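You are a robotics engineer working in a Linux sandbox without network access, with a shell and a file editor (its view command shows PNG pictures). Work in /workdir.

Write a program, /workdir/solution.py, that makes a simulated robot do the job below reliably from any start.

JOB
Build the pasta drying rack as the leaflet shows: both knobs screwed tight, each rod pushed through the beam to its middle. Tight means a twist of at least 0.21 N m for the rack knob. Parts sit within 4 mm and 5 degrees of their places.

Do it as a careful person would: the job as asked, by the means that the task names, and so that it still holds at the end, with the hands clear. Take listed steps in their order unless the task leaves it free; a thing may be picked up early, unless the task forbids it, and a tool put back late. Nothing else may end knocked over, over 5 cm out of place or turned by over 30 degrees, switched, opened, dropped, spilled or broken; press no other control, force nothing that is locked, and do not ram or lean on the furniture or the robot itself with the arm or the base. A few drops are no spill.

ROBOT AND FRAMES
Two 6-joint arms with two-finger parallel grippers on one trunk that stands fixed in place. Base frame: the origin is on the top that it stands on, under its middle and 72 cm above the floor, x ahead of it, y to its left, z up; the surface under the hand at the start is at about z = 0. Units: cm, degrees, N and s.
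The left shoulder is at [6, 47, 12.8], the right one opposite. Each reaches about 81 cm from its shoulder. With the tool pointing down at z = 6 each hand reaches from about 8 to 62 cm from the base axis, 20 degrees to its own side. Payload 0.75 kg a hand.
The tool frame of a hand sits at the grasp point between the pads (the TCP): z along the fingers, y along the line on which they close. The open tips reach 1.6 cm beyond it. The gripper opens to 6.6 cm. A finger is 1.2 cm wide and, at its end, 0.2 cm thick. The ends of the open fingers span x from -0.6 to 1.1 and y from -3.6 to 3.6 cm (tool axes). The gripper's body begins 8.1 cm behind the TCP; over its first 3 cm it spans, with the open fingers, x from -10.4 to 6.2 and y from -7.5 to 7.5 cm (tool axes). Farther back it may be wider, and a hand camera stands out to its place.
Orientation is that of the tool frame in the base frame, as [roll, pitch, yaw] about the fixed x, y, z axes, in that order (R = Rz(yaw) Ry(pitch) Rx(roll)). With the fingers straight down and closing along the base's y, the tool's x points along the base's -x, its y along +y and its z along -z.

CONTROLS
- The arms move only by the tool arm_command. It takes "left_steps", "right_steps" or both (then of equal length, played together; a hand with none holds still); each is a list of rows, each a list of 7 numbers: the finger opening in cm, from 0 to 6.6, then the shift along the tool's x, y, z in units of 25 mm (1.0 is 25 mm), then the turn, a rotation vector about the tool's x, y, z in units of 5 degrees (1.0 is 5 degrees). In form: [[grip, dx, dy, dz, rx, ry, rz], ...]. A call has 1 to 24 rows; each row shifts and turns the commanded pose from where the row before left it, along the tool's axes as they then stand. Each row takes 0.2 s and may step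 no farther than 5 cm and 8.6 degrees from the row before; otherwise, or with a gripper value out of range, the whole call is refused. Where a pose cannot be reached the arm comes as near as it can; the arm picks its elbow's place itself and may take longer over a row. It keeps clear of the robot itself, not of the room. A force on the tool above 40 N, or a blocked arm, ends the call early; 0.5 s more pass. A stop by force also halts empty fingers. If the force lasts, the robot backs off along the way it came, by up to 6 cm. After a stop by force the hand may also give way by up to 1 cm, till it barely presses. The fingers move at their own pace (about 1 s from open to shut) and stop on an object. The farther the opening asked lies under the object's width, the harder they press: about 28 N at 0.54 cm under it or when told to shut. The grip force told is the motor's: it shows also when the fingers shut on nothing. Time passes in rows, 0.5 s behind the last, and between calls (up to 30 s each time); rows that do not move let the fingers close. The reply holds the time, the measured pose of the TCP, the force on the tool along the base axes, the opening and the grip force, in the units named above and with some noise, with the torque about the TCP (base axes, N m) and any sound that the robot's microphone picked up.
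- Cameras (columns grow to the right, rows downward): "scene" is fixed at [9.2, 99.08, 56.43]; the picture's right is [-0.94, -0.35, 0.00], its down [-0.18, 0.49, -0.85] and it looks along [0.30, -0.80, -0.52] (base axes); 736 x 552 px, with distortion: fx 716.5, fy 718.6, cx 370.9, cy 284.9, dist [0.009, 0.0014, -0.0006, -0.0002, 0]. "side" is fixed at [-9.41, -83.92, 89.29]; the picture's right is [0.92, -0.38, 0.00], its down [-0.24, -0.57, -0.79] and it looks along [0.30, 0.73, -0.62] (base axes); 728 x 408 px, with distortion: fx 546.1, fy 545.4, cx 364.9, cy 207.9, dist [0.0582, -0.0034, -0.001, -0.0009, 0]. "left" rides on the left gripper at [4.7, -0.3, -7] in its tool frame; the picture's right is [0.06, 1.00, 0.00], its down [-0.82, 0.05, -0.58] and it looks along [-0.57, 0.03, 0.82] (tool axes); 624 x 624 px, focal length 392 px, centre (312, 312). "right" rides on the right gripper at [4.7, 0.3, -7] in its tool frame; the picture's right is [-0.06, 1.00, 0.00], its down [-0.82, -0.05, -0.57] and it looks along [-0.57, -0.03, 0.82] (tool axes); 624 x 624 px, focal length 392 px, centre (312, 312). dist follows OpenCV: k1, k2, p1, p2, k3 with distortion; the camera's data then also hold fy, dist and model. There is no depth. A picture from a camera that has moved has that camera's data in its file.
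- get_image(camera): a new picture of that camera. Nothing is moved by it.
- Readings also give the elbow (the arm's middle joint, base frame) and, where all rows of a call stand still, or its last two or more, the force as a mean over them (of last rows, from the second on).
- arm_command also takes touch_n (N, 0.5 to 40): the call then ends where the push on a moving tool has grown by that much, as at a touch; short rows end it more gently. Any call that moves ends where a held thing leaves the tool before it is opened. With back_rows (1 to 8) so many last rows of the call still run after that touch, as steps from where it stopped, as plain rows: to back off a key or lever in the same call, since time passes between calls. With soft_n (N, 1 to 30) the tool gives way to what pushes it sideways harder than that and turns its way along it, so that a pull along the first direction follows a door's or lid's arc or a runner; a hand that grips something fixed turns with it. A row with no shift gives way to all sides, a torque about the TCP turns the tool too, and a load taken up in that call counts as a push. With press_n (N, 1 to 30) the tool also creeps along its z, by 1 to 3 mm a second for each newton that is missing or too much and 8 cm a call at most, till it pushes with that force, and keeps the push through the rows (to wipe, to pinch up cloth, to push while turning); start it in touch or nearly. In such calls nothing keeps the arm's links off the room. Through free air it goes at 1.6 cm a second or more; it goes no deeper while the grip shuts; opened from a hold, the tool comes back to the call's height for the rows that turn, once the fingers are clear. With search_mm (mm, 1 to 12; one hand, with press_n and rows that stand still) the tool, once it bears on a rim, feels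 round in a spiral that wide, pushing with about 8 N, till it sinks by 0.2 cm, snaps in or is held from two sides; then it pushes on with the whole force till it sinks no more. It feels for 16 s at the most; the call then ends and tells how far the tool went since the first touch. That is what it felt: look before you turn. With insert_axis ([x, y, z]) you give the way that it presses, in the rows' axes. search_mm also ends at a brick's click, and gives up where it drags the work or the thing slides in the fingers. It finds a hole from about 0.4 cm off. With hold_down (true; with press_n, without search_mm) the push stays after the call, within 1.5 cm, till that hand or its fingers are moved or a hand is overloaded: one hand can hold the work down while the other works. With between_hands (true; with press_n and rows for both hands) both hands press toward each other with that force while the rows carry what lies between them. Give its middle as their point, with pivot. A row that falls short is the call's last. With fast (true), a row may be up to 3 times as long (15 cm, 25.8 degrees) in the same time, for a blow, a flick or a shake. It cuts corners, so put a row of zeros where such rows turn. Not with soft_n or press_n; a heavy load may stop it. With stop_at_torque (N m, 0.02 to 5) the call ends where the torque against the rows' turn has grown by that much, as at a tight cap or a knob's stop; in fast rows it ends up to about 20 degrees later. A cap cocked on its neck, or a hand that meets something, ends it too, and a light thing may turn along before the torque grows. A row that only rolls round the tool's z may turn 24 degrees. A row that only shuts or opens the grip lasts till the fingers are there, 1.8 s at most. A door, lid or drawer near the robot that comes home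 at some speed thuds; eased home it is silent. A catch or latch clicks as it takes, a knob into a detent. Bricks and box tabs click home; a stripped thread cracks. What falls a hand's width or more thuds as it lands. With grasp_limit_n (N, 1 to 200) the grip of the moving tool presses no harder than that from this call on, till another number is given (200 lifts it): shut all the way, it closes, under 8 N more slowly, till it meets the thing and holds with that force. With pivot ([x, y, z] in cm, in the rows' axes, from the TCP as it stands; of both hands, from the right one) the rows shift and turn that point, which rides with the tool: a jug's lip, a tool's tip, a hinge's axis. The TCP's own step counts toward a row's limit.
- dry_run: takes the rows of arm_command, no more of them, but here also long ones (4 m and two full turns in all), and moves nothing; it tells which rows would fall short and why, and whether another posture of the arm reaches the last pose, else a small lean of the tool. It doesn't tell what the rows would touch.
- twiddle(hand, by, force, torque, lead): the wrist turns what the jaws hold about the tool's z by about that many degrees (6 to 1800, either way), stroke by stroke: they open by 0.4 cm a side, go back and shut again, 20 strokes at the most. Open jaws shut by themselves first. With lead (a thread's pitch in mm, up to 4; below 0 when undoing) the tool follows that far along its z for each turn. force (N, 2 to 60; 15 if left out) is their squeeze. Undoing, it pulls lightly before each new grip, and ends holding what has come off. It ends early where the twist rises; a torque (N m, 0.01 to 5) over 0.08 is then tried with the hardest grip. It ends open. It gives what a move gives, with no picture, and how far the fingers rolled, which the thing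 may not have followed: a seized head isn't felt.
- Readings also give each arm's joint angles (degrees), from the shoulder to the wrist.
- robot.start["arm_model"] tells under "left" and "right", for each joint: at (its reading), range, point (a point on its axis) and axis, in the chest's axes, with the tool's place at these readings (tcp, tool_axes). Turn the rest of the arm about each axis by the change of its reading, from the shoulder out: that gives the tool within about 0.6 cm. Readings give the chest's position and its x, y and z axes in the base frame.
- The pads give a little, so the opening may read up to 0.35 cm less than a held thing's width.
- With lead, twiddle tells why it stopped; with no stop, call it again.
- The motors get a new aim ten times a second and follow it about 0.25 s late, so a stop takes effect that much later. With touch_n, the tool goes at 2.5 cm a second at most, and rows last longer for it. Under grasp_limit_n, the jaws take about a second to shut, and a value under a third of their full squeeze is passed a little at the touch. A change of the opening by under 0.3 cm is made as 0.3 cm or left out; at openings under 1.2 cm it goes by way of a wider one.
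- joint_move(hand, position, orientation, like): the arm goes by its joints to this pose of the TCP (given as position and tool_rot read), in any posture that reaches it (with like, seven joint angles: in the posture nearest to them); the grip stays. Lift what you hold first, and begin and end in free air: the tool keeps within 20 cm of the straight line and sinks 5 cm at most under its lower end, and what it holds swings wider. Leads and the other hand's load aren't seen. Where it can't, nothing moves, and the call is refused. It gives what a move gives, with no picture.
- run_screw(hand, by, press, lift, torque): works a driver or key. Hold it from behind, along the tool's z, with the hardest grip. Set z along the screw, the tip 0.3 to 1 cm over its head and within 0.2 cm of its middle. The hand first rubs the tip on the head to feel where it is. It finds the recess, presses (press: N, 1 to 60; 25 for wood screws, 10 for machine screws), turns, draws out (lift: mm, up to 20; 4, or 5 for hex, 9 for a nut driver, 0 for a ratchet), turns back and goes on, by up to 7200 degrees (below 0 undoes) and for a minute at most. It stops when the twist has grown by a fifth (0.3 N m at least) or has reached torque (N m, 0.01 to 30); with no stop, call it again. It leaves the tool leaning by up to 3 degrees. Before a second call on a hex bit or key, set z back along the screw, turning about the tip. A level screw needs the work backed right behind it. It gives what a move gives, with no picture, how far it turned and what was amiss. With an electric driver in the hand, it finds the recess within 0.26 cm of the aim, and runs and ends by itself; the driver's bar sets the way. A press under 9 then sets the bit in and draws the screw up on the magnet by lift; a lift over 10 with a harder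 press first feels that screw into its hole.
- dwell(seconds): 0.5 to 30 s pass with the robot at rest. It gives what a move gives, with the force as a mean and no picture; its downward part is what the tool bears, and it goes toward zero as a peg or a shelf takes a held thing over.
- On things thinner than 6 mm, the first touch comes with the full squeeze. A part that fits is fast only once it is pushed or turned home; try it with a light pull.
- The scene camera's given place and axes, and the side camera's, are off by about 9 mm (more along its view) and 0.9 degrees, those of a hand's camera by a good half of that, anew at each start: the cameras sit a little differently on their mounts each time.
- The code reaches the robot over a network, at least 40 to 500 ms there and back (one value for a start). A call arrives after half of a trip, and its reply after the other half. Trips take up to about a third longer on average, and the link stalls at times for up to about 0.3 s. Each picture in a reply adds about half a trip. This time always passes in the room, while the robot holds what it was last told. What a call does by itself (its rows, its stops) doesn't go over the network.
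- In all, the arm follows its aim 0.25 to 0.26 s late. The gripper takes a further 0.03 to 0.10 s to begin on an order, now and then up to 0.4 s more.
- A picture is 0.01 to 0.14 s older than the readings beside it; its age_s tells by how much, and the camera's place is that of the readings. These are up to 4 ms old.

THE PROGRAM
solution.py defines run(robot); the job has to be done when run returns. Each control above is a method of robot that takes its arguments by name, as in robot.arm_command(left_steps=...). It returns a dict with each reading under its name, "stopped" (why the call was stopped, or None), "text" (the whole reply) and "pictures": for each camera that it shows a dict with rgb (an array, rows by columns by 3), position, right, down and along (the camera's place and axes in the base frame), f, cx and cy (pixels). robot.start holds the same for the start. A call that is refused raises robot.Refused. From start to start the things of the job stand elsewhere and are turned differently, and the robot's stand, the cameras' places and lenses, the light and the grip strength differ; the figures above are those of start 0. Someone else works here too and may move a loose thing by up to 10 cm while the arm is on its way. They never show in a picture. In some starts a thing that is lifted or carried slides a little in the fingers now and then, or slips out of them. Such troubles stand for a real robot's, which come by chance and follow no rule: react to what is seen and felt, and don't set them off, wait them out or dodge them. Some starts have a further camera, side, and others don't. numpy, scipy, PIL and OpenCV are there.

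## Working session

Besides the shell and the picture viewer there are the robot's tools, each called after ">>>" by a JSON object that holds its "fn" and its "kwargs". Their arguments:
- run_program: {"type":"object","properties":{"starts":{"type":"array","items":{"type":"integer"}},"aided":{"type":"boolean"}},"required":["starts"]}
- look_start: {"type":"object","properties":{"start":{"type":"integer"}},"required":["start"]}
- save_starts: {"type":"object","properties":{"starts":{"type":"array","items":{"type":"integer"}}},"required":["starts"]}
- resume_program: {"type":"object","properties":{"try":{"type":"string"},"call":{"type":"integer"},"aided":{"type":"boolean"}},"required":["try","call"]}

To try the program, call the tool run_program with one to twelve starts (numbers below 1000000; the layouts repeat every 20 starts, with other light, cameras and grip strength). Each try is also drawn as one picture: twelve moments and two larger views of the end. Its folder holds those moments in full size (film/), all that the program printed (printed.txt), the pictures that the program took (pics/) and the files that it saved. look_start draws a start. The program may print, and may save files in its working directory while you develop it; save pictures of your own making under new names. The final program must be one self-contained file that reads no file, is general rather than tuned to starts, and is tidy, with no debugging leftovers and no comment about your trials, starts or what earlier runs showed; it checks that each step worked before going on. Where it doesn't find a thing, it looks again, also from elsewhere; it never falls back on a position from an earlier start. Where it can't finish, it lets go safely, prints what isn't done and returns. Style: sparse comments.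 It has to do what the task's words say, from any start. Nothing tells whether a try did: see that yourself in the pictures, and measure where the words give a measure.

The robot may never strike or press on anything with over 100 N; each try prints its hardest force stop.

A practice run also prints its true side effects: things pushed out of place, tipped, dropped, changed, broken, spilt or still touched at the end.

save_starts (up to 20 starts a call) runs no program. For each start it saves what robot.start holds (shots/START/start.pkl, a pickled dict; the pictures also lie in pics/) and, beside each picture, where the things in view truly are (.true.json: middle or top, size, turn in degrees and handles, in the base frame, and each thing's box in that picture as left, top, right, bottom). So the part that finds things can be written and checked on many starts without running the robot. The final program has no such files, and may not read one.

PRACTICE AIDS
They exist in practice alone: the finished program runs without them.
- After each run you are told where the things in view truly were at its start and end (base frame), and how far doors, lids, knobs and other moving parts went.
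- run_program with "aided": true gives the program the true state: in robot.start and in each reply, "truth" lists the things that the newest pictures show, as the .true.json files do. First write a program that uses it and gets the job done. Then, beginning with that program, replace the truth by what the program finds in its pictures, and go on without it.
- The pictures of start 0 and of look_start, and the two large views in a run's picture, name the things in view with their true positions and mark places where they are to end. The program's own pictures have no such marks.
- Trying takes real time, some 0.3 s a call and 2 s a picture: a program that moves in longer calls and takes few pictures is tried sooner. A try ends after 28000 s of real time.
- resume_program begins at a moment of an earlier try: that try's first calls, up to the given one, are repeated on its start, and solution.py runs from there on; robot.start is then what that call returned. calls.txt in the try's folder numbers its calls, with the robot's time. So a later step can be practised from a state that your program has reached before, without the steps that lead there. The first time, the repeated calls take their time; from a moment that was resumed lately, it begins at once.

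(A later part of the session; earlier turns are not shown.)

```bash
cd /workdir; cat src/f_job.py
```

```text
# The job. Posts and beam are placed in the frame of the base, knobs and rods in that of the beam.

HEIGHTS = {"post": 1.3 - SOCKET_DEPTH + POST_LENGTH / 2, "beam": 1.3 - SOCKET_DEPTH + POST_LENGTH + 1.4, "knob": 2.6, "rod": 0}
ENDS = {"right": -SOCKET_Y, "left": SOCKET_Y}
SCREWING_REACH = 44.5
ROD_DEPTH = ROD_LENGTH / 2 + 1.4
# For each kind: the camera's distance, its lines of sight, the part's spread, and offsets to search from.
INSPECTIONS = {
    "post": (32, [(0.8, -0.4, -1), (0.8, 0.3, -0.8)], (0.15, 0.15, 0.3, 0.7, 0.7, 2), [0 * Z]),
    "beam": (28, [(1, -0.4, -0.8), (1, 0.2, -1.2)], (0.3, 0.3, 0.4, 1, 1, 1), [0 * Z, Z]),
    "knob": (20, [(0.8, -0.7, -0.9), (1, 0.1, -1)], (0.05, 0.05, 0.5, 1, 1, 0.1), [0 * Z, 0.8 * Z]),
    "rod": (26, [(0.5, -0.3, -1), (0, -0.4, -1)], (1, 0.05, 0.05, 0.1, 1.5, 1.5), np.outer(np.arange(-7.5, 3.1, 1.5), X)),
}


class Job(Cell):
    def __init__(self, robot):
        super().__init__(robot)
        self.rack, self.twists = {}, {}

    @property
    def beam(self):
        return self.rack.get(("beam", 0))

    def seat(self, kind, y):
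        return self.base if kind in ("post", "beam") else self.beam, shift(0, y, HEIGHTS[kind])

    def install(self, part, y):
        part.holder, part.place = self.seat(part.kind, y)
        self.rack[part.kind, y] = part

    def take_stock(self):
        self.survey()
        if self.missing():
            raise Trouble("not all parts are to be seen")
        rods, beams = self.loose("rod"), self.loose("beam")
        ends = np.vstack([apply(rod.pose, [ROD_LENGTH / 2 * X, -ROD_LENGTH / 2 * X]) for rod in rods])
        back = max(beams[0].pose[0, 3] + 5, 47)
        studs = [apply(post.pose, (POST_LENGTH / 2 + STUD_LENGTH) * Z) for post in self.loose("post")]
        left = min([100] + [stud[1] - 3 for stud in studs if stud[0] > back + 2])
        self.room.set_bounds(back, left, np.mean(sorted(ends[:, 1])[:2]) - 4.5)
        middle = np.mean([rod.pose[:3, 3] for rod in rods], 0)
        self.room.fixtures["rest"] = (pose(rods[0].pose[:3, :3], (*middle[:2], 0)), np.array([8.7, 13.5, 0.4]))

    def fetch(self, kind):
        """The left hand takes a loose part; a rod beyond its reach comes by way of the right hand."""
        choices = itertools.product(self.arms[:1 + (kind == "rod")], sorted(self.loose(kind), key=lambda p: -p.pose[1, 3]))
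        arm, part = next((choice for choice in choices if self.grasp_for(*choice) is not None), (None, None))
        if part is None:
            raise Trouble(f"there is no {kind} that can be taken")
        self.pick(arm, part)
        if part.holder is self.right:
            self.offer(part)
            self.pick(self.left, part)
        return part

    def offer(self, rod):
        """The right hand holds a rod where the left can take it."""
        room, right = self.room, self.right
        joints, tool = right.joints, right.tool
        for k in range(400):
            middle = np.array([26, 0, 14]) + room.random.normal(size=3) * [4, 5, 3] * k / 100
            offered = pose(rot(room.random.normal() * k / 8 * Z) @ rot(room.random.uniform(55, 75) * X), middle) @ inv(rod.place)
            if room.fits(right, [offered, offered @ shift(-5 * Z)], 3):
                right.joints, right.tool = right.posture(offered), offered
                grasp = self.grasp_for(self.left, rod)
                roomy = grasp is not None and room.fits(self.left, [grasp], 2, skip=[rod])
                right.joints, right.tool = joints, tool
                if roomy:
                    return self.in_hand(rod, self.look_from(right, offered))
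        raise Trouble("there is no room to hand a rod over")

    def sight_rack(self, views):
        """Measures the base and then the beam, which sways with the posts."""
        base, beam = self.base, self.beam
        base.pose = before = pose(rot(heading(base.pose[:3, 0]) * Z), (*base.pose[:2, 3], 1.3))
        if beam:
            self.install(beam, 0)
        fit = self.fit(views, {base: (0.5, 0.5, 0.1, 0.1, 0.1, 2)})
        note("  rack", fit.share(base), len(fit.matched[base]), untwist(inv(before) @ base.pose))
        if beam:
            fit = self.fit(views, {beam: (0.3, 0.2, 0.08, 0.15, 0.5, 0.6)})
            note("  beam", fit.share(beam), len(fit.matched[beam]), untwist(shift(-HEIGHTS["beam"] * Z) @ beam.place))
        if fit.share(beam or base) < 0.65:
            base.pose = before
            raise Trouble("the rack is not where it was")

    def inspect(self, kind, y):
        """How far the part at a seat of the rack is off its place; None if it is not there."""
        room, (holder, place) = self.room, self.seat(kind, y)
        distance, directions, spread, offsets = INSPECTIONS[kind]
        self.left.jaws(6.6)
        views = [self.look_at(self.left, (holder.pose @ place)[:3, 3], distance, self.base.pose[:3, :3] @ direction, 30)
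                 for direction in directions]
        if (kind, y) in self.rack:
            self.rack.pop((kind, y)).hand_to(None)
        self.sight_rack(views)
        others, options = [part for part in room.parts if not part.ghost], []
        for offset in offsets:
            part = Part(kind, place @ shift(offset))
            part.holder = holder
            fit = self.fit(views, {part: spread}, others)
            options.append((len(fit.matched[part]), fit.share(part), fit.doubt(part)[:3].max(), part))
        count, share, doubt, part = max(options, key=lambda option: option[0])
        note("  inspect", kind, y, count, share, doubt, untwist(inv(place) @ part.place))
        if share < (0.35 if kind == "knob" else 0.6):
            return None
        room.parts, self.rack[kind, y] = others + [part], part
        if doubt > 0.25:
            raise Trouble(f"cannot make out how the {kind} sits")
        return untwist(inv(place) @ part.place)

    def post_stands(self, y):
        off = self.inspect("post", y)
        return off is not None and abs(off[2]) < 0.4 and norm(off[3:5]) < 3

    def beam_sits(self, y):
        off = self.inspect("beam", y)
        return off is not None and abs(off[2]) < 0.25 and norm(off[3:]) < 2.5

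    def knob_is_tight(self, y):
        off = self.inspect("knob", y)
        return off is not None and off[2] < 0.25 and self.twists.get(y, 0) > 0.24

    def rod_is_centred(self, y):
        off = self.inspect("rod", y)
        return off is not None and abs(off[0]) < 0.25

    def set_post(self, y):
        arm, room, base = self.left, self.room, self.base
        if ("post", y) in self.rack:
            raise Trouble("the post sticks in its socket")
        post = self.fetch("post")

        def socket(turn):
            return base.pose @ pose(rot(turn * Z), (0, y, 1.3))

        def holding(turn, *foot):
            return socket(turn) @ shift(foot) @ shift(POST_LENGTH / 2 * Z) @ inv(post.place)

        looks = ((-6, -5, 4), (-6, 5, 4), (2.2, 0, 2.5))
        turns = [turn for turn in (-90, 0, 90, 180)
                 if room.fits(arm, [holding(turn, *foot) for foot in looks + ((0, 0, -1.4),)], 0.5, skip=[post])]
        if not turns:
            raise Trouble("there is no way to the socket")
        turn = turns[0]
        room.travel(arm, holding(turn, *looks[0]))
        for _ in range(4):
            views = []
            for foot in looks:
                arm.move(holding(turn, *foot), rest=2)
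                views.append(arm.look())
                self.in_hand(post, views[-1])
            self.sight_rack(views)
            hover = holding(turn, -0.05, 0, 0.5)
            arm.move(hover, 0.5)
            arm.settle(hover, apply(post.place, -POST_LENGTH / 2 * Z), 0.1, 3)
            for z in (0.2, -0.2, -0.5, -0.8, -1.2):
                blocked = arm.move(holding(turn, -0.05, 0, z), 0.1, free=False)
                foot = apply(inv(socket(turn)) @ post.pose, -POST_LENGTH / 2 * Z)
                if blocked or foot[2] > z + 0.55:
                    break
            note("  foot", foot)
            if foot[2] < -0.6 and not blocked:
                break
            arm.move(shift(2.5 * Z) @ arm.tool, 0.3, free=False)
        else:
            raise Trouble("the post does not go in")
        self.install(post, y)
        arm.jaws(3.0)
        arm.jaws(5.0)
        arm.withdraw()

    def stretch(self, base):
        return norm((apply(base, -SOCKET_Y * Y) - self.left.shoulder)[:2])

    def within_reach(self):
        return self.stretch(self.base.pose) < SCREWING_REACH + 1.2

    def draw_near(self):
        """Slides the base till the left hand can reach down on both studs."""
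        arm, room, base, post = self.left, self.room, self.base, self.rack["post", SOCKET_Y]

        def clear(way):
            balls = [moved(part.pose, part_balls(part)) for part in room.parts if part is not base and not part.holder]
            return min(box_distance(base.pose @ shift(s * way), base.half, np.vstack(balls)).min() for s in (0.3, 0.6, 1))

        def grip(turn, M):
            return M @ pose(rot(turn * Z) @ rot(-58 * Y) @ rot(180 * Z) @ DOWN, (0, SOCKET_Y, 6.2))

        if self.within_reach():
            return
        self.survey()
        ways = [next((way for way in np.outer(np.arange(1, 40, 0.5), rot(bend * Z) @ Y)
                      if self.stretch(base.pose @ shift(way)) < SCREWING_REACH), None) for bend in (0, 6, -6, 12, -12, 18, 26)]
        ways = sorted((way for way in ways if way is not None), key=lambda way: -min(clear(way), 1.0))
        for way, turn in itertools.product(ways, (-90, 0, 90)):
            tools = [grip(turn, base.pose @ shift(s * way)) for s in np.linspace(0, 1, 5)]
            if room.fits(arm, [tools[0] @ shift(-5 * Z)] + tools + [tools[-1] @ shift(-5 * Z)], 0.3, 5.0, [post]):
                break
        else:
            raise Trouble("the base cannot be drawn nearer")
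        note("  slide", way, clear(way), turn)
        self.sight_rack([self.look_from(arm, tools[0] @ shift(-5 * Z), 5.0)])
        arm.move(grip(turn, base.pose), 0.8, rest=1)
        arm.jaws(0)
        base.hand_to(arm)
        arm.move(grip(turn, base.pose @ shift(way + 0.7 * unit(way))), 0.4, free=False)
        self.let_go(base, None)
        self.sight_rack([self.look_at(arm, base.pose[:3, 3], 38, -Z)])

    def set_beam(self, y):
        arm, room, base = self.left, self.room, self.base
        if self.beam:
            raise Trouble("the beam sticks on the studs")
        if not all(map(self.post_stands, ENDS.values())):
            raise Trouble("a post does not stand right")
        beam = self.fetch("beam")

        def seat():
            a, b = (apply(self.rack["post", end].pose, (POST_LENGTH / 2 + STUD_LENGTH) * Z) for end in ENDS.values())
            return pose(rot((heading(b - a) - 90) * Z), (*(a + b)[:2] / 2, base.pose[2, 3] + HEIGHTS["beam"]))

        def holding(lift):
            return seat() @ shift(lift * Z) @ inv(beam.place)

        def watch():
            views = [self.right.look(), arm.look()]
            before = beam.place
            fit = self.fit(views, {beam: in_fingers(beam), base: FIXED, views[0]: (0.5,) * 3 + (1,) * 3}, reaches=WIDE)
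            note("  watch", fit.share(beam), fit.share(self.rack["post", -SOCKET_Y]), untwist(inv(before) @ beam.place), fit.doubt(beam))
            return untwist(inv(seat()) @ beam.pose)

        room.travel(arm, holding(STUD_LENGTH + 2))
        self.right.jaws(6.6)
        room.travel(self.right, room.vantage(self.right, apply(seat(), -8 * Y), 26, seat()[:3, :3] @ (1, 0.4, -0.2), 35))
        self.call("dwell", seconds=0.5)
        for _ in range(4):
            watch()
            arm.move(holding(STUD_LENGTH + 0.7), 0.4, rest=2)
            watch()
            arm.settle(holding(STUD_LENGTH + 0.4), within=0.06)
            arm.move(holding(STUD_LENGTH - 1.3), 0.15, free=False)
            off = watch()
            note("  beam off", off)
            if off[2] < STUD_LENGTH - 0.7 and abs(off[3]) < 1.5:
                break
            arm.move(holding(STUD_LENGTH + 1.5), 0.3, free=False)
        else:
            raise Trouble("the beam does not go over the studs")
        arm.move(holding(0.2), 0.15, free=False)
        self.let_go(beam, base)
        self.install(beam, y)
        for end in ENDS.values():
            self.install(self.rack["post", end], end)
        self.park(self.right)

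    def over_stud(self, y, height, roll, held=Z):
        """The tool points down with its last joint at roll; the held point is above the knob's seat."""
        point = apply(self.beam.pose, (0, y, HEIGHTS["knob"] + height))
        q = self.left.posture(pose(DOWN, point + Z), -360)
        if q is None:
            raise Trouble("the stud is out of reach")
        R = self.left.tool_at([*q[:5], roll])[:3, :3]
        return pose(R, point - R @ held)

    def start_knob(self, y):
        arm, knob = self.left, self.fetch("knob")
        views = [self.look_from(arm, self.over_stud(y, 3.5, roll)) for roll in (-50, -140)]
        self.in_hand(knob, views[-1])
        self.sight_rack(views)
        held = knob.place[:3, 3]
        arm.move(self.over_stud(y, 1.6, -140, held), 0.4)
        arm.settle(self.over_stud(y, 1.5, -140, held), held)
        arm.move(self.over_stud(y, 0.4, -140, held), 0.1, free=False)
        note("  knob at", apply(inv(self.beam.pose), knob.pose[:3, 3]))
        arm.trace([self.over_stud(y, 0.45, roll, held) for roll in range(-132, 141, 8)], free=False)
        self.install(knob, y)

    def screw_knob(self, y):
        arm, idle, tests = self.left, [], 0

        def regrip(height, roll):
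            arm.jaws(4.0)
            arm.roll(roll - arm.joints[5], 20)
            arm.move(self.over_stud(y, height, roll), 0.3, rest=1)
            arm.jaws(0)
            if abs(arm.width - WIDTHS["knob"]) > 0.3:
                raise Trouble("the knob is not on its stud")

        if ("knob", y) in self.rack:
            height = self.rack["knob", y].place[2, 3] - HEIGHTS["knob"]
            self.sight_rack([self.look_from(arm, self.over_stud(y, 4.5, -140), 4.0)])
        else:
            height, self.twists[y] = 0.6, 0
            self.start_knob(y)
        for stroke in range(14):
            regrip(max(height - 0.08 * stroke, 0), -140)
            if not arm.roll(280, 12, stop_at_torque=0.08):
                idle.append(arm.torque)
                continue
            regrip(0, -100)
            twists = [0]
            # On in small steps, till the twist is ample or the pads begin to slip.
            while 0.32 > max(twists) < twists[-1] + 0.07 and len(twists) - np.argmax(twists) < 5 and not arm.roll(3, 3, rest=2):
                twists.append(abs(arm.torque - np.median(idle or [0])))
            note("  stroke", stroke, np.array(idle), np.array(twists))
            self.twists[y], tests = max(self.twists.get(y, 0), *twists), tests + (max(twists) > 0.15)
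            if max(twists) > 0.29 or tests == 3:
                break
        arm.jaws(4.5)
        arm.withdraw()

    def holding_rod(self, rod, y, roll, *tip):
        return self.beam.pose @ pose(rot(roll * X), (-1.4, y, 0)) @ shift(tip) @ shift(-ROD_LENGTH / 2 * X) @ inv(rod.place)

    def start_rod(self, y):
        arm, room, rod = self.left, self.room, self.fetch("rod")
        rolls = []
        for roll in range(-20, 51, 10):
            tools = [self.holding_rod(rod, y, roll, x, 0, 0) for x in np.linspace(-4, ROD_DEPTH, 16)]
            if room.fits(arm, tools + [tools[-1] @ shift(-5 * Z)], 0.2, OPENINGS["rod"], [rod]):
                joint_speed = np.abs(np.diff([arm.posture(tool) for tool in tools], axis=0)).max()
                rolls.append((joint_speed + abs(roll) / 10, roll))
        if not rolls:
            raise Trouble("there is no way to the hole")
        roll = min(rolls)[1]
        note("  roll", roll, min(rolls)[0] - abs(roll) / 10)

        def holding(*tip):
            return self.holding_rod(rod, y, roll, *tip)

        room.travel(arm, holding(-4, 0, -1))
        for _ in range(4):
            for tip in ((-2.5, 0, -1), (-0.8, 0, -0.8)):
                arm.move(holding(*tip), 0.5, rest=2)
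                view = arm.look()
                self.in_hand(rod, view)
                self.sight_rack([view])
            arm.move(holding(-0.5, 0, 0), 0.3)
            arm.settle(holding(-0.5, 0, 0), apply(rod.place, ROD_LENGTH / 2 * X), 0.06)
            arm.move(holding(2.2, 0, 0), 0.15, free=False, rest=1)
            if not self.rack_gives_way(arm.look()):
                for x in np.linspace(4, ROD_DEPTH - 2, 4):
                    arm.move(holding(x, 0, 0), 0.3, free=False)
                return rod, holding(ROD_DEPTH, 0, 0)
            arm.move(holding(-2.5, 0, 0), 0.15, free=False)
        raise Trouble("the rod does not go into its hole")

    def regrip_rod(self, y):
        """Takes hold of a rod that sits off its middle, and draws it back a little."""
        arm, rod = self.left, self.rack["rod", y]
        grasp = self.grasp_for(arm, rod)
        if grasp is None:
            raise Trouble("there is no room to grip the rod")
        self.look_from(arm, grasp @ shift(-5 * Z), OPENINGS["rod"])
        arm.move(grasp, 0.5)
        arm.settle(grasp, within=0.06)
        arm.jaws(0)
        axis, off = rod.pose[:3, 0], rod.place[0, 3]
        goal = shift(-off * axis) @ arm.tool
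        arm.move(shift(-2 * axis) @ goal, 0.3, free=False)
        return rod, goal

    def push_rod(self, y):
        arm = self.left
        rod, goal = self.regrip_rod(y) if ("rod", y) in self.rack else self.start_rod(y)
        arm.move(goal, 0.3, free=False)
        arm.settle(goal, within=0.1, tries=2)
        self.install(rod, y)
        arm.jaws(OPENINGS["rod"])
        arm.withdraw()

    def rack_gives_way(self, view):
        """Whether the beam has been pushed back, as by a rod that missed its hole."""
        beam, place, options = self.beam, self.beam.place, []
        for push in (0, 0.7, 1.4, 2.1):
            beam.place = about(np.array([5.5, 0, -1.3]), rot(np.degrees(push / HEIGHTS["beam"]) * Y)) @ place
            fit = self.fit([view], {beam: (0.4, 0.2, 0.1, 0.2, 0.5, 1)}, reaches=(8, 5, 3, 3))
            options.append((len(fit.matched[beam]), (beam.place - place)[0, 3]))
        beam.place = place
        note("  gives", np.array(options).ravel())
        return max(options)[1] > 1.3

    def review_rods(self):
        """Looks over all rods once more, and sets right any that has shifted."""
        views = [self.look_at(self.left, apply(self.beam.pose, y * Y), 30, (0.2, -0.3, -1), 30) for y in (7, -7)]
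        self.sight_rack(views)
        for y in HOLE_YS:
            rod = self.rack.get(("rod", y))
            seen = rod and self.fit(views, {rod: INSPECTIONS["rod"][2]}).share(rod) > 0.6
            note("  review", y, seen, rod and untwist(rod.place))
            if not (seen and abs(rod.place[0, 3]) < 0.3 or self.rod_is_centred(y) or
                    self.attempt("a shifted rod", self.push_rod, self.rod_is_centred, y)):
                raise Trouble("a rod is off its middle")

    def steps(self):
        """Each step's name, what does it, what checks it, and where on the rack."""
        yield "calibration", self.calibrate, None
        yield "finding the parts", self.take_stock, None
        for side, y in ENDS.items():
            yield f"the {side} post", self.set_post, self.post_stands, y
        yield "bringing the base within reach", self.draw_near, self.within_reach
        yield "the beam", self.set_beam, self.beam_sits, 0
        for side, y in ENDS.items():
            yield f"the {side} knob", self.screw_knob, self.knob_is_tight, y
        for number, y in enumerate(HOLE_YS[::-1], 1):
            yield f"rod {number}", self.push_rod, self.rod_is_centred, y
        yield "the last look at the rods", self.review_rods, None

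    def attempt(self, name, action, check, *where):
        """Does a step till its check passes. Before each new try, all loose parts are looked for anew."""
        for count in range(8):
            try:
                if count and check:
                    self.back_off()
                    self.survey()
                    if check(*where):
                        return True
                    if self.missing():
                        self.survey()
                action(*where)
                if not check or check(*where):
                    return True
                print(f"{name}: not right yet")
            except (Trouble, self.robot.Refused) as trouble:
                print(f"{name}: {trouble}")
        return False

    def stand_down(self):
        """Leaves both hands empty and clear of the work."""
        for _ in range(3):
            with contextlib.suppress(Trouble, self.robot.Refused):
                self.back_off()
                for arm in self.arms:
                    self.park(arm)
                return


def run(robot):
    job = Job(robot)
    steps = list(job.steps())
    while steps and job.attempt(*steps[0]):
        steps.pop(0)
    job.stand_down()
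    print("Not done: " + ", ".join(step[0] for step in steps) if steps else "The rack is built.")
```

```bash
cd /workdir; cat dev/lab.py dev/runner.py dev/r.sh dev/f.py dev/ed.py; ls runs | tail -30; df -h . | tail -1
```

```text
import glob, pickle, os, sys
exec(compile(''.join(open(f).read() for f in sorted(glob.glob('/workdir/src/[a-y]_*.py'))),'/tmp/all.py','exec'))
open('/tmp/all.py','w').write(''.join(open(f).read() for f in sorted(glob.glob('/workdir/src/[a-y]_*.py'))))
np.set_printoptions(suppress=True,linewidth=160,precision=2)
def note(*a): print(*[round(float(x),2) if isinstance(x,(float,np.floating)) else x for x in a])
class Counted:
    def __init__(s,robot,n=0): s.r=robot; s.n=n; s.start=robot.start; s.Refused=robot.Refused; s.last=None
    def __getattr__(s,name):
        def f(**kw):
            out=getattr(s.r,name)(**kw); s.n+=1; s.last=out
            h='right' if 'right_steps' in kw or 'right' in (kw.get('hand'),kw.get('camera')) else 'left'; c=LOG['c']; a=getattr(c,h,None)
            if name=='get_image': return out
            with open('trace.txt','a') as f: print(s.n,name[:3],h[0],len(kw.get(h+'_steps',())),out['t'],out[h+'_position'],out[h+'_joint angles'],'F',out[h+'_force'],'w',out[h+'_width'],out[h+'_grasp_force'],a and a.lag[:,0].round(1),file=f)
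            if out.get('stopped') and 'torque' not in out['stopped']: print('STOPPED',name,s.n,out['stopped'][:80])
            for l in out['text'].split('\n'):
                if 'sound' in l or 'micro' in l: print('SOUND',s.n,l)
            return out
        return f
def checkpoint(job,name):
    job.call('dwell',seconds=0.5); r=job.robot; job.robot=None
    pickle.dump((job,r.n),open(name+'.pkl','wb')); job.robot=r; print('== checkpoint',name,'call',r.n,'t',job.reading['t'])
def restore(robot,path):
    job,n=pickle.load(open('/workdir/runs/'+path+'.pkl','rb')); job.robot=Counted(robot,n); job.reading=robot.start
    for a in job.arms: a.refresh(); a.adrift=True
    return job
CAM=np.array([4.7,0,-7])
def aimed(target,dist,yaw,pitch,roll=0,off=15):
    R=rot([0,0,yaw])@rot([0,pitch,0])@rot([roll,0,0])@DOWN
    return pose(R,np.array(target)-dist*R@rot(-off*Y)@Z-R@CAM)
def overlay(view,parts,name=None,mask=True):
    im=view.rgb[:,:,::-1].copy()
    if mask: im[cv2.morphologyEx(view.free,cv2.MORPH_GRADIENT,np.ones((2,2)))>0]=(255,0,255)
    for p in parts:
        if p.outline is None: continue
        P,_,ok=contour(p.outline,apply(inv(p.pose),view.pose[:3,3])); W=apply(p.pose,P[ok])
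        W=W[apply(inv(view.pose),W)[:,2]>1]
        for u in view.project(W): cv2.circle(im,tuple(int(a) for a in np.clip(u*16,-1e5,1e5)),10,(0,255,0),-1,cv2.LINE_AA,4)
    if name: cv2.imwrite(name,im)
    return im
def truth(r,name): return [t for t in r.get('truth',[]) if name in t['name']]
def tr(c,*names):
    for n in names:
        for t in truth(c.robot.last,n): print('   truth',t['name'],t['centre'],t['yaw'],t['tilt'],t['foot_top_z'])
def extra(c): return [l for l in c.reading['text'].split('\n') if not l.startswith(('left','right','t:','chest'))]
def rd(c,a,tag=''): print(tag,'tcp',a.tool[:3,3],'F',a.force,'tq',c.reading[a.name+'_wrist_torque'],'w',a.width,a.squeeze,extra(c))
def loadcal(c,f):
    cal,B=pickle.load(open(f,'rb'))
    for a,(b,m,o) in zip(c.arms,cal): a.bias,a.mount,a.offset,a.calibrated=b,m,o,True; a.refresh()
    return Part('base',B)
def from_truth(c,T,off):
    c.posts=[];c.knobs=[];c.rods=[]
    for t in T:
        p=np.array(t['centre'])+off; R=rot(Z*((t['yaw']+180)%180-90)); n=t['name']
        if n=='rack post': c.posts.append(Part('post',pose(R@rot(Y*90),p)@shift(0,0,-1.95)))
        if n=='drilled beam': beam=Part('beam',pose(R,p))
        if n=='rack knob': c.knobs.append(Part('knob',pose(None,p)))
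        if n=='drying rod': c.rods.append(Part('rod',pose(R,p)))
    c.room.parts=[c.base,beam]+c.posts+c.knobs+c.rods
    c.room.fixtures['leaflet']=(pose(rot(-45*Y),[beam.pose[0,3]+5,0,0])@shift(0,0,-30),np.array([60,100,30]))
def resync(c,a):
    T=a.tool_at(a.read_joints,0)
    c.call('joint_move',hand=a.name,position=T[:3,3].round(4).tolist(),orientation=Rotation.from_matrix(T[:3,:3]).as_euler('xyz',degrees=True).round(4).tolist()); a.command=T
def keep(view):
    return dict(arm=view.arm.name,joints=view.joints,pose=view.pose,png=cv2.imencode('.png',view.rgb)[1],width=view.width,tool=view.tool,hue=view.arm.wood_hue)
class Dummy: pass
def revive(d):
    a=Dummy(); a.name=d['arm']; a.read_joints=d['joints']; a.tool=d['tool']; a.width=d['width']; a.mount=inv(d['tool'])@d['pose']; a.calibrated=d.get('cal',True); a.wood_hue=d.get('hue',.52)
    v=View(a,dict(rgb=cv2.imdecode(d['png'],1),f=392.,cx=312.,cy=312.)); return v
def views_of(run): return [revive(d) for d in pickle.load(open(f'/workdir/runs/{run}/views.pkl','rb'))]
def marked(view,parts,others=(),reach=3):
    im=view.rgb[:,:,::-1].copy()
    im[cv2.morphologyEx(view.free,cv2.MORPH_GRADIENT,np.ones((2,2)))>0]=(255,0,255)
    for p in parts:
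        P,_,ok=contour(p.outline,apply(inv(p.pose),view.pose[:3,3])); W=apply(p.pose,P[ok]); W=W[apply(inv(view.pose),W)[:,2]>1]
        for u in view.project(W): cv2.circle(im,tuple(int(a) for a in np.clip(u*16,-1e5,1e5)),12,(255,0,0),-1,cv2.LINE_AA,4)
        rows,t,n=view.edges_of(p,list(dict.fromkeys([*parts,*others])),reach)[:3]
        if len(rows):
            e=misfit(view,p,rows,t,n)[0]
            for u,x in zip(t,e): cv2.circle(im,tuple(int(a) for a in u*16),16,(0,255,0) if abs(x)<1 else (0,0,255),-1,cv2.LINE_AA,4)
    return im
def final_views(run):
    c,_=pickle.load(open(f'/workdir/runs/{run}/cal.pkl','rb')); out=[]
    for d in pickle.load(open(f'/workdir/runs/{run}/views.pkl','rb')):
        a=c.left if d['arm']=='left' else c.right
        d.setdefault('hue',{'1':(.41,.42),'4':(.46,.48),'6':(.46,.48),'9':(.49,.46),'13':(.46,.4),'14':(.48,.48)}[run.split('start')[1]][d['arm']=='right']); d['tool']=a.tool_at(d['joints']+a.bias); d['pose']=d['tool']@a.mount; out.append(revive(d))
    return c,out
LOG={'views':[],'fits':[],'c':None}
def note(*a): print('f%d'%len(LOG['fits']),*[round(float(x),2) if isinstance(x,(float,np.floating)) else x for x in a])
def hook(c):
    LOG['c']=c; look=Arm.look; fit=Cell.fit
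    def logged(a):
        v=look(a); v.index=len(LOG['views']); d=keep(v); d['call']=c.robot.n; d['truth']=(c.robot.last or {}).get('truth'); d['mount']=a.mount; LOG['views'].append(d); return v
    def fitted(s,views,spreads,others=None,**k):
        f=fit(s,views,spreads,others,**k); ps=list(dict.fromkeys([p for p in spreads if isinstance(p,Part)]+(others or s.room.parts)))
        LOG['fits'].append([(v.index,[(p.kind,v.relative(p),p in spreads or p.holder in spreads) for p in ps]) for v in views]); return f
    Arm.look=logged; Cell.fit=fitted
def unhook():
    pickle.dump(LOG['views'],open('views.pkl','wb')); pickle.dump(LOG['fits'],open('fits.pkl','wb'))
def seen(c,*names):
    T=LOG['views'][-1]['truth'] or []
    out=[(t['name'].split()[-1],t['centre'],t['yaw'],t['tilt']) for t in T if t['centre'][2]>5 and t['centre'][1]>-15 and 'leaflet' not in t['name'] or 'rack base' in t['name']]
    if out: print('   truth',*['%s%s y%d t%d'%o for o in out])
def play(c,first=0,last=99):
    import time,traceback
    t0=time.time(); hook(c); steps=list(c.steps())
    try:
        for k,step in list(enumerate(steps))[first:last]:
            print('##',step[0])
            if not c.attempt(*step): print('GAVE UP',step[0]); break
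            checkpoint(c,f'c{k}')
        else: print('ALL DONE')
        if last==99: c.stand_down()
    except Exception: print('CRASH',traceback.format_exc()[-1500:])
    finally: unhook(); print('real',round(time.time()-t0),'cpu',round(time.process_time()),'t',c.reading['t'],'\n'*3+' '*3000)
import sys,time; sys.path.insert(0,'/workdir/dev')
from lab import *
def run(robot): play(Job(Counted(robot)))
#!/bin/bash
# usage: r.sh RUN  - one line of events per start
for d in $(ls -d /workdir/runs/$1_start* | sort -t t -k3 -n); do echo "--- ${d##*start}: $(grep -E "^(the |rod |calib|find|bring|a shifted|GAVE|CRASH|ALL|SOUND|real|Not done|The rack)|SLIP|blocked" $d/printed.txt | cut -c1-110 | uniq -c | sed 's/^ *1 //; s/^ *//' | head -${2:-9} | tr '\n' '|')"; done
# usage: f.py RUN NCOLS SCALE fit[:view] | vN ...
import sys; sys.path.insert(0,'/workdir/dev')
from lab import *
from plot import grid
run=sorted(glob.glob('/workdir/runs/'+sys.argv[1]+'*'),key=len)[0]; D=pickle.load(open(run+'/views.pkl','rb')); F=pickle.load(open(run+'/fits.pkl','rb')); ims=[]; sc=float(sys.argv[3])
for a in sys.argv[4:]:
    if a[0]=='v': items=[(int(a[1:]),[])]
    else:
        n,_,k=a.partition(':'); items=F[int(n)-1]; items=[items[int(k)]] if k else items
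    for i,ps in items:
        v=revive(D[i]); parts=[Part(k,v.pose@M) for k,M,_ in ps]
        im=marked(v,[p for p,x in zip(parts,ps) if x[2]],parts)
        im=cv2.resize(im,None,fx=sc,fy=sc,interpolation=cv2.INTER_AREA); cv2.putText(im,'%s v%d c%d %s'%(a,i,D[i]['call'],D[i]['arm']),(4,14),0,.5,(255,255,0),1,cv2.LINE_AA); ims.append(im)
grid(ims,int(sys.argv[2]))
def sub(f,a,b):
    f='/workdir/src/'+f if '/' not in f else f
    s=open(f).read(); assert s.count(a)==1,(f,s.count(a),a); open(f,'w').write(s.replace(a,b))
def cut(f,a,b,new):
    f='/workdir/src/'+f; s=open(f).read(); i=s.index(a); j=s.index(b,i) if b else len(s); open(f,'w').write(s[:i]+new+s[j:])
033_start1
033_start13
033_start14
033_start4
033_start6
033_start9
034_start0
035_start0
036_start0
037_start0
038_start1
038_start10
038_start11
038_start2
038_start3
038_start5
038_start7
038_start8
039_start1
040_start1
041_start1
041_start10
041_start12
041_start13
041_start15
041_start17
041_start19
041_start4
041_start6
041_start9
/dev/vda        252G  6.4G   75G   8% /
```

```bash
cd /workdir; grep -v "^ *$" runs/041_start15/printed.txt | sed -n '/## rod 1/,$p' | cut -c1-170 | head -120
```

```text
## rod 1
f103   locate rod 0.59 82 [ 0.01 -0.05 -0.  ]
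f104   locate rod 0.59 83 [-0.02 -0.05 -0.  ]
rod 1: the rod is not where it was
f114   found rod 0.96 [28.59 -9.68  1.7 ]
f114   found rod 0.93 [ 30.27 -13.37   1.7 ]
f114   found rod 0.92 [ 34.42 -28.89   1.69]
f114   found rod 0.91 [ 31.83 -17.09   1.69]
f114   found rod 0.91 [ 32.33 -21.13   1.7 ]
f114   found rod 0.87 [28.08 -5.66  1.71]
f114   found rod 0.81 [ 33.72 -24.91   1.7 ]
f115   rack 0.97 424 [-0.03 -0.05 -0.03  0.05 -0.13 -0.09]
f116   beam 0.9 243 [ 0.    0.02 -0.03 -0.05  0.07 -0.09]
f124   inspect rod 10.8 17 0.1 0.06 [ 3.41 -0.    0.   -0.    0.29  0.84]
f125   locate rod 0.86 122 [ 0.03 -0.04 -0.  ]
f126   locate rod 0.95 108 [-0.19 -0.04 -0.03]
f126   grasp off [-0.05  0.   -0.   -0.2  -0.08  0.02] t 1410.0
f126   roll 10 4.11
f127   in hand rod 0 0.98 93 [ 0.09 -0.   -0.04  0.02  0.26 -0.13]
f128   rack 1.0 51 [ 0.06  0.05 -0.02 -0.   -0.    0.07]
f129   beam 0.84 27 [ 0.01 -0.02 -0.   -0.02 -0.    0.05]
f130   in hand rod 0 0.94 85 [-0.03 -0.01  0.01  0.03 -0.08 -0.18]
f131   rack 1.0 50 [-0.01  0.06 -0.05 -0.01  0.   -0.04]
f132   beam 0.7 21 [ 0.02 -0.04 -0.01 -0.01  0.01  0.02]
f136   gives [14.    0.13 13.    0.4   1.    1.45  3.    2.14]
f137   rack 0.96 350 [-0.05 -0.11 -0.02  0.07 -0.12  0.01]
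f138   beam 0.9 250 [ 0.    0.02 -0.03 -0.07  0.17 -0.08]
f146   inspect rod 10.8 181 0.93 0.1 [-0.1  -0.03 -0.   -0.   -0.04 -0.04]
== checkpoint c8 call 620 t 1478.3
## rod 2
f147   locate rod 0.8 114 [-0.18 -0.1  -0.  ]
f148   locate rod 0.83 95 [-0.08  0.   -0.02]
f148   grasp off [-0.01 -0.1   0.04  0.23 -0.15  0.01] t 1503.1
f148   roll 0 4.01
f149   in hand rod 0 0.97 91 [ 0.2  -0.01 -0.07  0.04  0.02 -0.25]
f150   rack 0.98 118 [ 0.1   0.05 -0.01  0.02 -0.01  0.15]
f151   beam 0.79 30 [-0.   -0.03 -0.   -0.01 -0.02  0.05]
f152   in hand rod 0 1.0 92 [ 0.06 -0.02 -0.01  0.04  0.24 -0.26]
f153   rack 0.98 122 [-0.03  0.03 -0.05  0.   -0.01 -0.11]
f154   beam 0.88 29 [-0.03 -0.1   0.   -0.    0.    0.06]
f158   gives [18.    0.03 18.    0.02  1.    1.52  1.    2.13]
f159   rack 0.97 362 [-0.05 -0.06 -0.01  0.07 -0.15 -0.05]
f160   beam 0.92 232 [-0.   -0.01 -0.01 -0.05  0.06 -0.11]
f168   inspect rod 7.2 180 0.97 0.1 [-0.45 -0.02  0.   -0.    0.44 -0.09]
rod 2: not right yet
f176   found rod 0.96 [ 30.22 -13.23   1.69]
f176   found rod 0.92 [ 31.77 -16.95   1.69]
f176   found rod 0.89 [ 32.27 -21.01   1.69]
f176   found rod 0.86 [ 34.32 -28.78   1.69]
f176   found rod 0.78 [ 33.63 -24.79   1.7 ]
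f177   rack 0.96 353 [-0.02 -0.03 -0.03  0.05 -0.14 -0.04]
f178   beam 0.88 225 [ 0.   -0.02 -0.03 -0.05  0.06 -0.13]
f186   inspect rod 7.2 182 0.93 0.1 [-0.46 -0.03 -0.   -0.    0.23 -0.03]
f187   rack 0.96 325 [-0.04 -0.05 -0.01  0.1  -0.11  0.09]
f188   beam 0.91 213 [ 0.01  0.01 -0.04 -0.08 -0.06 -0.12]
f196   inspect rod 7.2 182 0.95 0.1 [-0.56 -0.02  0.   -0.    0.54 -0.07]
rod 2: not right yet
f206   found rod 0.93 [ 31.74 -16.97   1.7 ]
f206   found rod 0.92 [ 30.21 -13.25   1.7 ]
f206   found rod 0.89 [ 32.23 -21.03   1.7 ]
f206   found rod 0.8 [ 34.3  -28.79   1.69]
f206   found rod 0.78 [ 33.61 -24.8    1.69]
f207   rack 0.96 347 [ 0.01 -0.05 -0.01  0.08 -0.15 -0.02]
f208   beam 0.91 230 [ 0.01 -0.   -0.02 -0.06  0.1  -0.1 ]
f216   inspect rod 7.2 183 0.91 0.1 [-0.54 -0.03 -0.   -0.    0.47 -0.14]
f217   rack 0.96 331 [-0.02  0.   -0.02  0.07 -0.14 -0.03]
f218   beam 0.88 243 [ 0.01 -0.01 -0.04 -0.01  0.17 -0.09]
f226   inspect rod 7.2 183 0.91 0.09 [-1.69 -0.02  0.    0.   -1.57 -0.29]
rod 2: not right yet
f235   found rod 0.94 [ 30.2  -13.22   1.69]
f235   found rod 0.94 [ 31.76 -16.94   1.69]
f235   found rod 0.92 [ 34.31 -28.76   1.69]
f235   found rod 0.91 [ 32.25 -20.99   1.69]
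f235   found rod 0.79 [ 33.63 -24.78   1.69]
f236   rack 0.97 339 [-0.   -0.02  0.    0.05 -0.17 -0.  ]
f237   beam 0.9 218 [ 0.01 -0.02 -0.02 -0.1   0.24 -0.08]
f245   inspect rod 7.2 179 0.98 0.09 [-1.71 -0.01  0.   -0.   -1.5  -0.37]
f246   rack 0.99 351 [ 0.01 -0.03 -0.02  0.07 -0.13 -0.05]
f247   beam 0.89 255 [-0.   -0.    0.01 -0.09  0.13 -0.1 ]
f255   inspect rod 7.2 180 0.9 0.09 [-1.78 -0.01  0.    0.   -1.38 -0.43]
rod 2: not right yet
f264   found rod 0.93 [ 31.76 -16.95   1.69]
f264   found rod 0.92 [ 30.2  -13.22   1.7 ]
f264   found rod 0.91 [ 34.28 -28.77   1.7 ]
f264   found rod 0.9 [ 32.21 -21.01   1.7 ]
f264   found rod 0.77 [ 33.6  -24.79   1.7 ]
f265   rack 0.97 366 [-0.02 -0.01 -0.02  0.06 -0.14 -0.02]
f266   beam 0.9 232 [ 0.   -0.02 -0.01 -0.05  0.2  -0.08]
f274   inspect rod 7.2 171 0.98 0.09 [-1.77 -0.02  0.   -0.   -1.4  -0.47]
f275   rack 1.0 366 [ 0.06 -0.03 -0.02  0.06 -0.14 -0.01]
f276   beam 0.91 226 [-0.   -0.01 -0.02 -0.04  0.01 -0.13]
f284   inspect rod 7.2 180 0.95 0.09 [-1.6  -0.01  0.   -0.   -1.32 -0.75]
rod 2: not right yet
f293   found rod 0.93 [ 34.31 -28.76   1.71]
f293   found rod 0.92 [ 30.21 -13.21   1.7 ]
f293   found rod 0.91 [ 31.79 -16.93   1.7 ]
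f293   found rod 0.89 [ 32.26 -20.99   1.71]
f293   found rod 0.77 [ 33.63 -24.77   1.7 ]
f294   rack 0.97 366 [ 0.02 -0.02 -0.    0.06 -0.17 -0.02]
f295   beam 0.87 237 [ 0.01 -0.01 -0.02 -0.04  0.09 -0.11]
f303   inspect rod 7.2 181 0.95 0.09 [-1.58 -0.01  0.    0.   -1.2  -0.83]
f304   rack 0.96 336 [-0.01 -0.04  0.    0.06 -0.16 -0.06]
f305   beam 0.9 196 [ 0.   -0.01 -0.01 -0.1   0.23 -0.08]
f313   inspect rod 7.2 181 0.91 0.09 [-1.52 -0.   -0.01  0.   -1.33 -0.86]
rod 2: not right yet
f321   found rod 0.94 [ 30.19 -13.24   1.71]
f321   found rod 0.93 [ 34.28 -28.78   1.7 ]
f321   found rod 0.9 [ 31.76 -16.96   1.7 ]
f321   found rod 0.86 [ 32.24 -21.01   1.7 ]
f321   found rod 0.8 [ 33.6  -24.79   1.7 ]
f322   rack 0.96 334 [ 0.   -0.02  0.    0.05 -0.16 -0.01]
f323   beam 0.89 210 [ 0.01 -0.02 -0.02 -0.05  0.16 -0.08]
f331   inspect rod 7.2 173 0.97 0.09 [-1.48 -0.01 -0.   -0.   -0.95 -0.94]
f332   rack 0.99 326 [-0.02 -0.01 -0.    0.1  -0.11 -0.05]
f333   beam 0.9 207 [ 0.    0.   -0.03 -0.08  0.   -0.12]
f341   inspect rod 7.2 179 0.92 0.09 [-1.67 -0.02  0.    0.   -1.47 -0.2 ]
rod 2: not right yet
f349   found rod 0.94 [ 30.21 -13.22   1.7 ]
f349   found rod 0.92 [ 31.76 -16.94   1.69]
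f349   found rod 0.89 [ 34.28 -28.77   1.69]
```

```bash
cd /workdir; ls runs/041_start15 runs/041_start15/film; for s in 1 4 6 9 10 12 13 15 17 19; do echo "$s: $(grep -E '^== check' runs/041_start$s/printed.txt | awk '{printf "%s@%s(t%d) ",$3,$5,$7}')"; done
```

```text
runs/041_start15:
c0.pkl
c1.pkl
c2.pkl
c3.pkl
c4.pkl
c5.pkl
c6.pkl
c7.pkl
c8.pkl
calls.txt
film
film.png
fits.pkl
pics
printed.txt
solution.py
trace.txt
views.pkl

runs/041_start15/film:
00_0s.png
01_65s.png
02_118s.png
03_221s.png
04_353s.png
05_547s.png
06_792s.png
07_981s.png
08_1217s.png
09_1583s.png
10_1953s.png
11_2332s.png
1: c0@68(t177) c1@90(t224) c2@160(t344) 
4: c0@72(t166) c1@94(t210) c2@489(t991) 
6: c0@65(t174) c1@89(t215) c2@129(t280) c3@170(t353) c4@205(t420) c5@262(t513) c6@346(t693) c7@434(t872) 
9: c0@60(t162) c1@82(t215) c2@124(t308) c3@169(t407) c4@205(t495) c5@263(t631) c6@353(t867) c7@454(t1103) c8@500(t1213) c9@1000(t2389) 
10: c0@62(t135) c1@84(t176) c2@125(t244) c3@167(t320) c4@203(t391) c5@262(t498) c6@361(t699) c7@450(t878) c8@543(t1045) c9@734(t1369) 
12: c0@64(t157) c1@127(t289) c2@197(t424) c3@447(t922) c4@482(t998) c5@538(t1096) c6@707(t1488) c7@789(t1676) c8@935(t1952) c9@975(t2035) c10@1016(t2125) 
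13: c0@75(t189) c1@97(t234) c2@142(t318) c3@182(t399) c4@219(t480) c5@273(t580) c6@358(t781) c7@445(t978) c8@486(t1057) c9@648(t1377) c10@809(t1691) c11@912(t1883) 
15: c0@67(t197) c1@91(t251) c2@174(t428) c3@213(t519) c4@269(t657) c5@321(t775) c6@423(t1024) c7@545(t1303) c8@620(t1478) 
17: c0@59(t142) c1@81(t187) c2@138(t285) c3@179(t359) c4@215(t434) c5@474(t955) 
19: c0@70(t182) c1@92(t227) c2@132(t304) c3@176(t389) c4@212(t473) c5@267(t577) c6@365(t786) c7@447(t969) c8@742(t1532) c9@824(t1712) 
```

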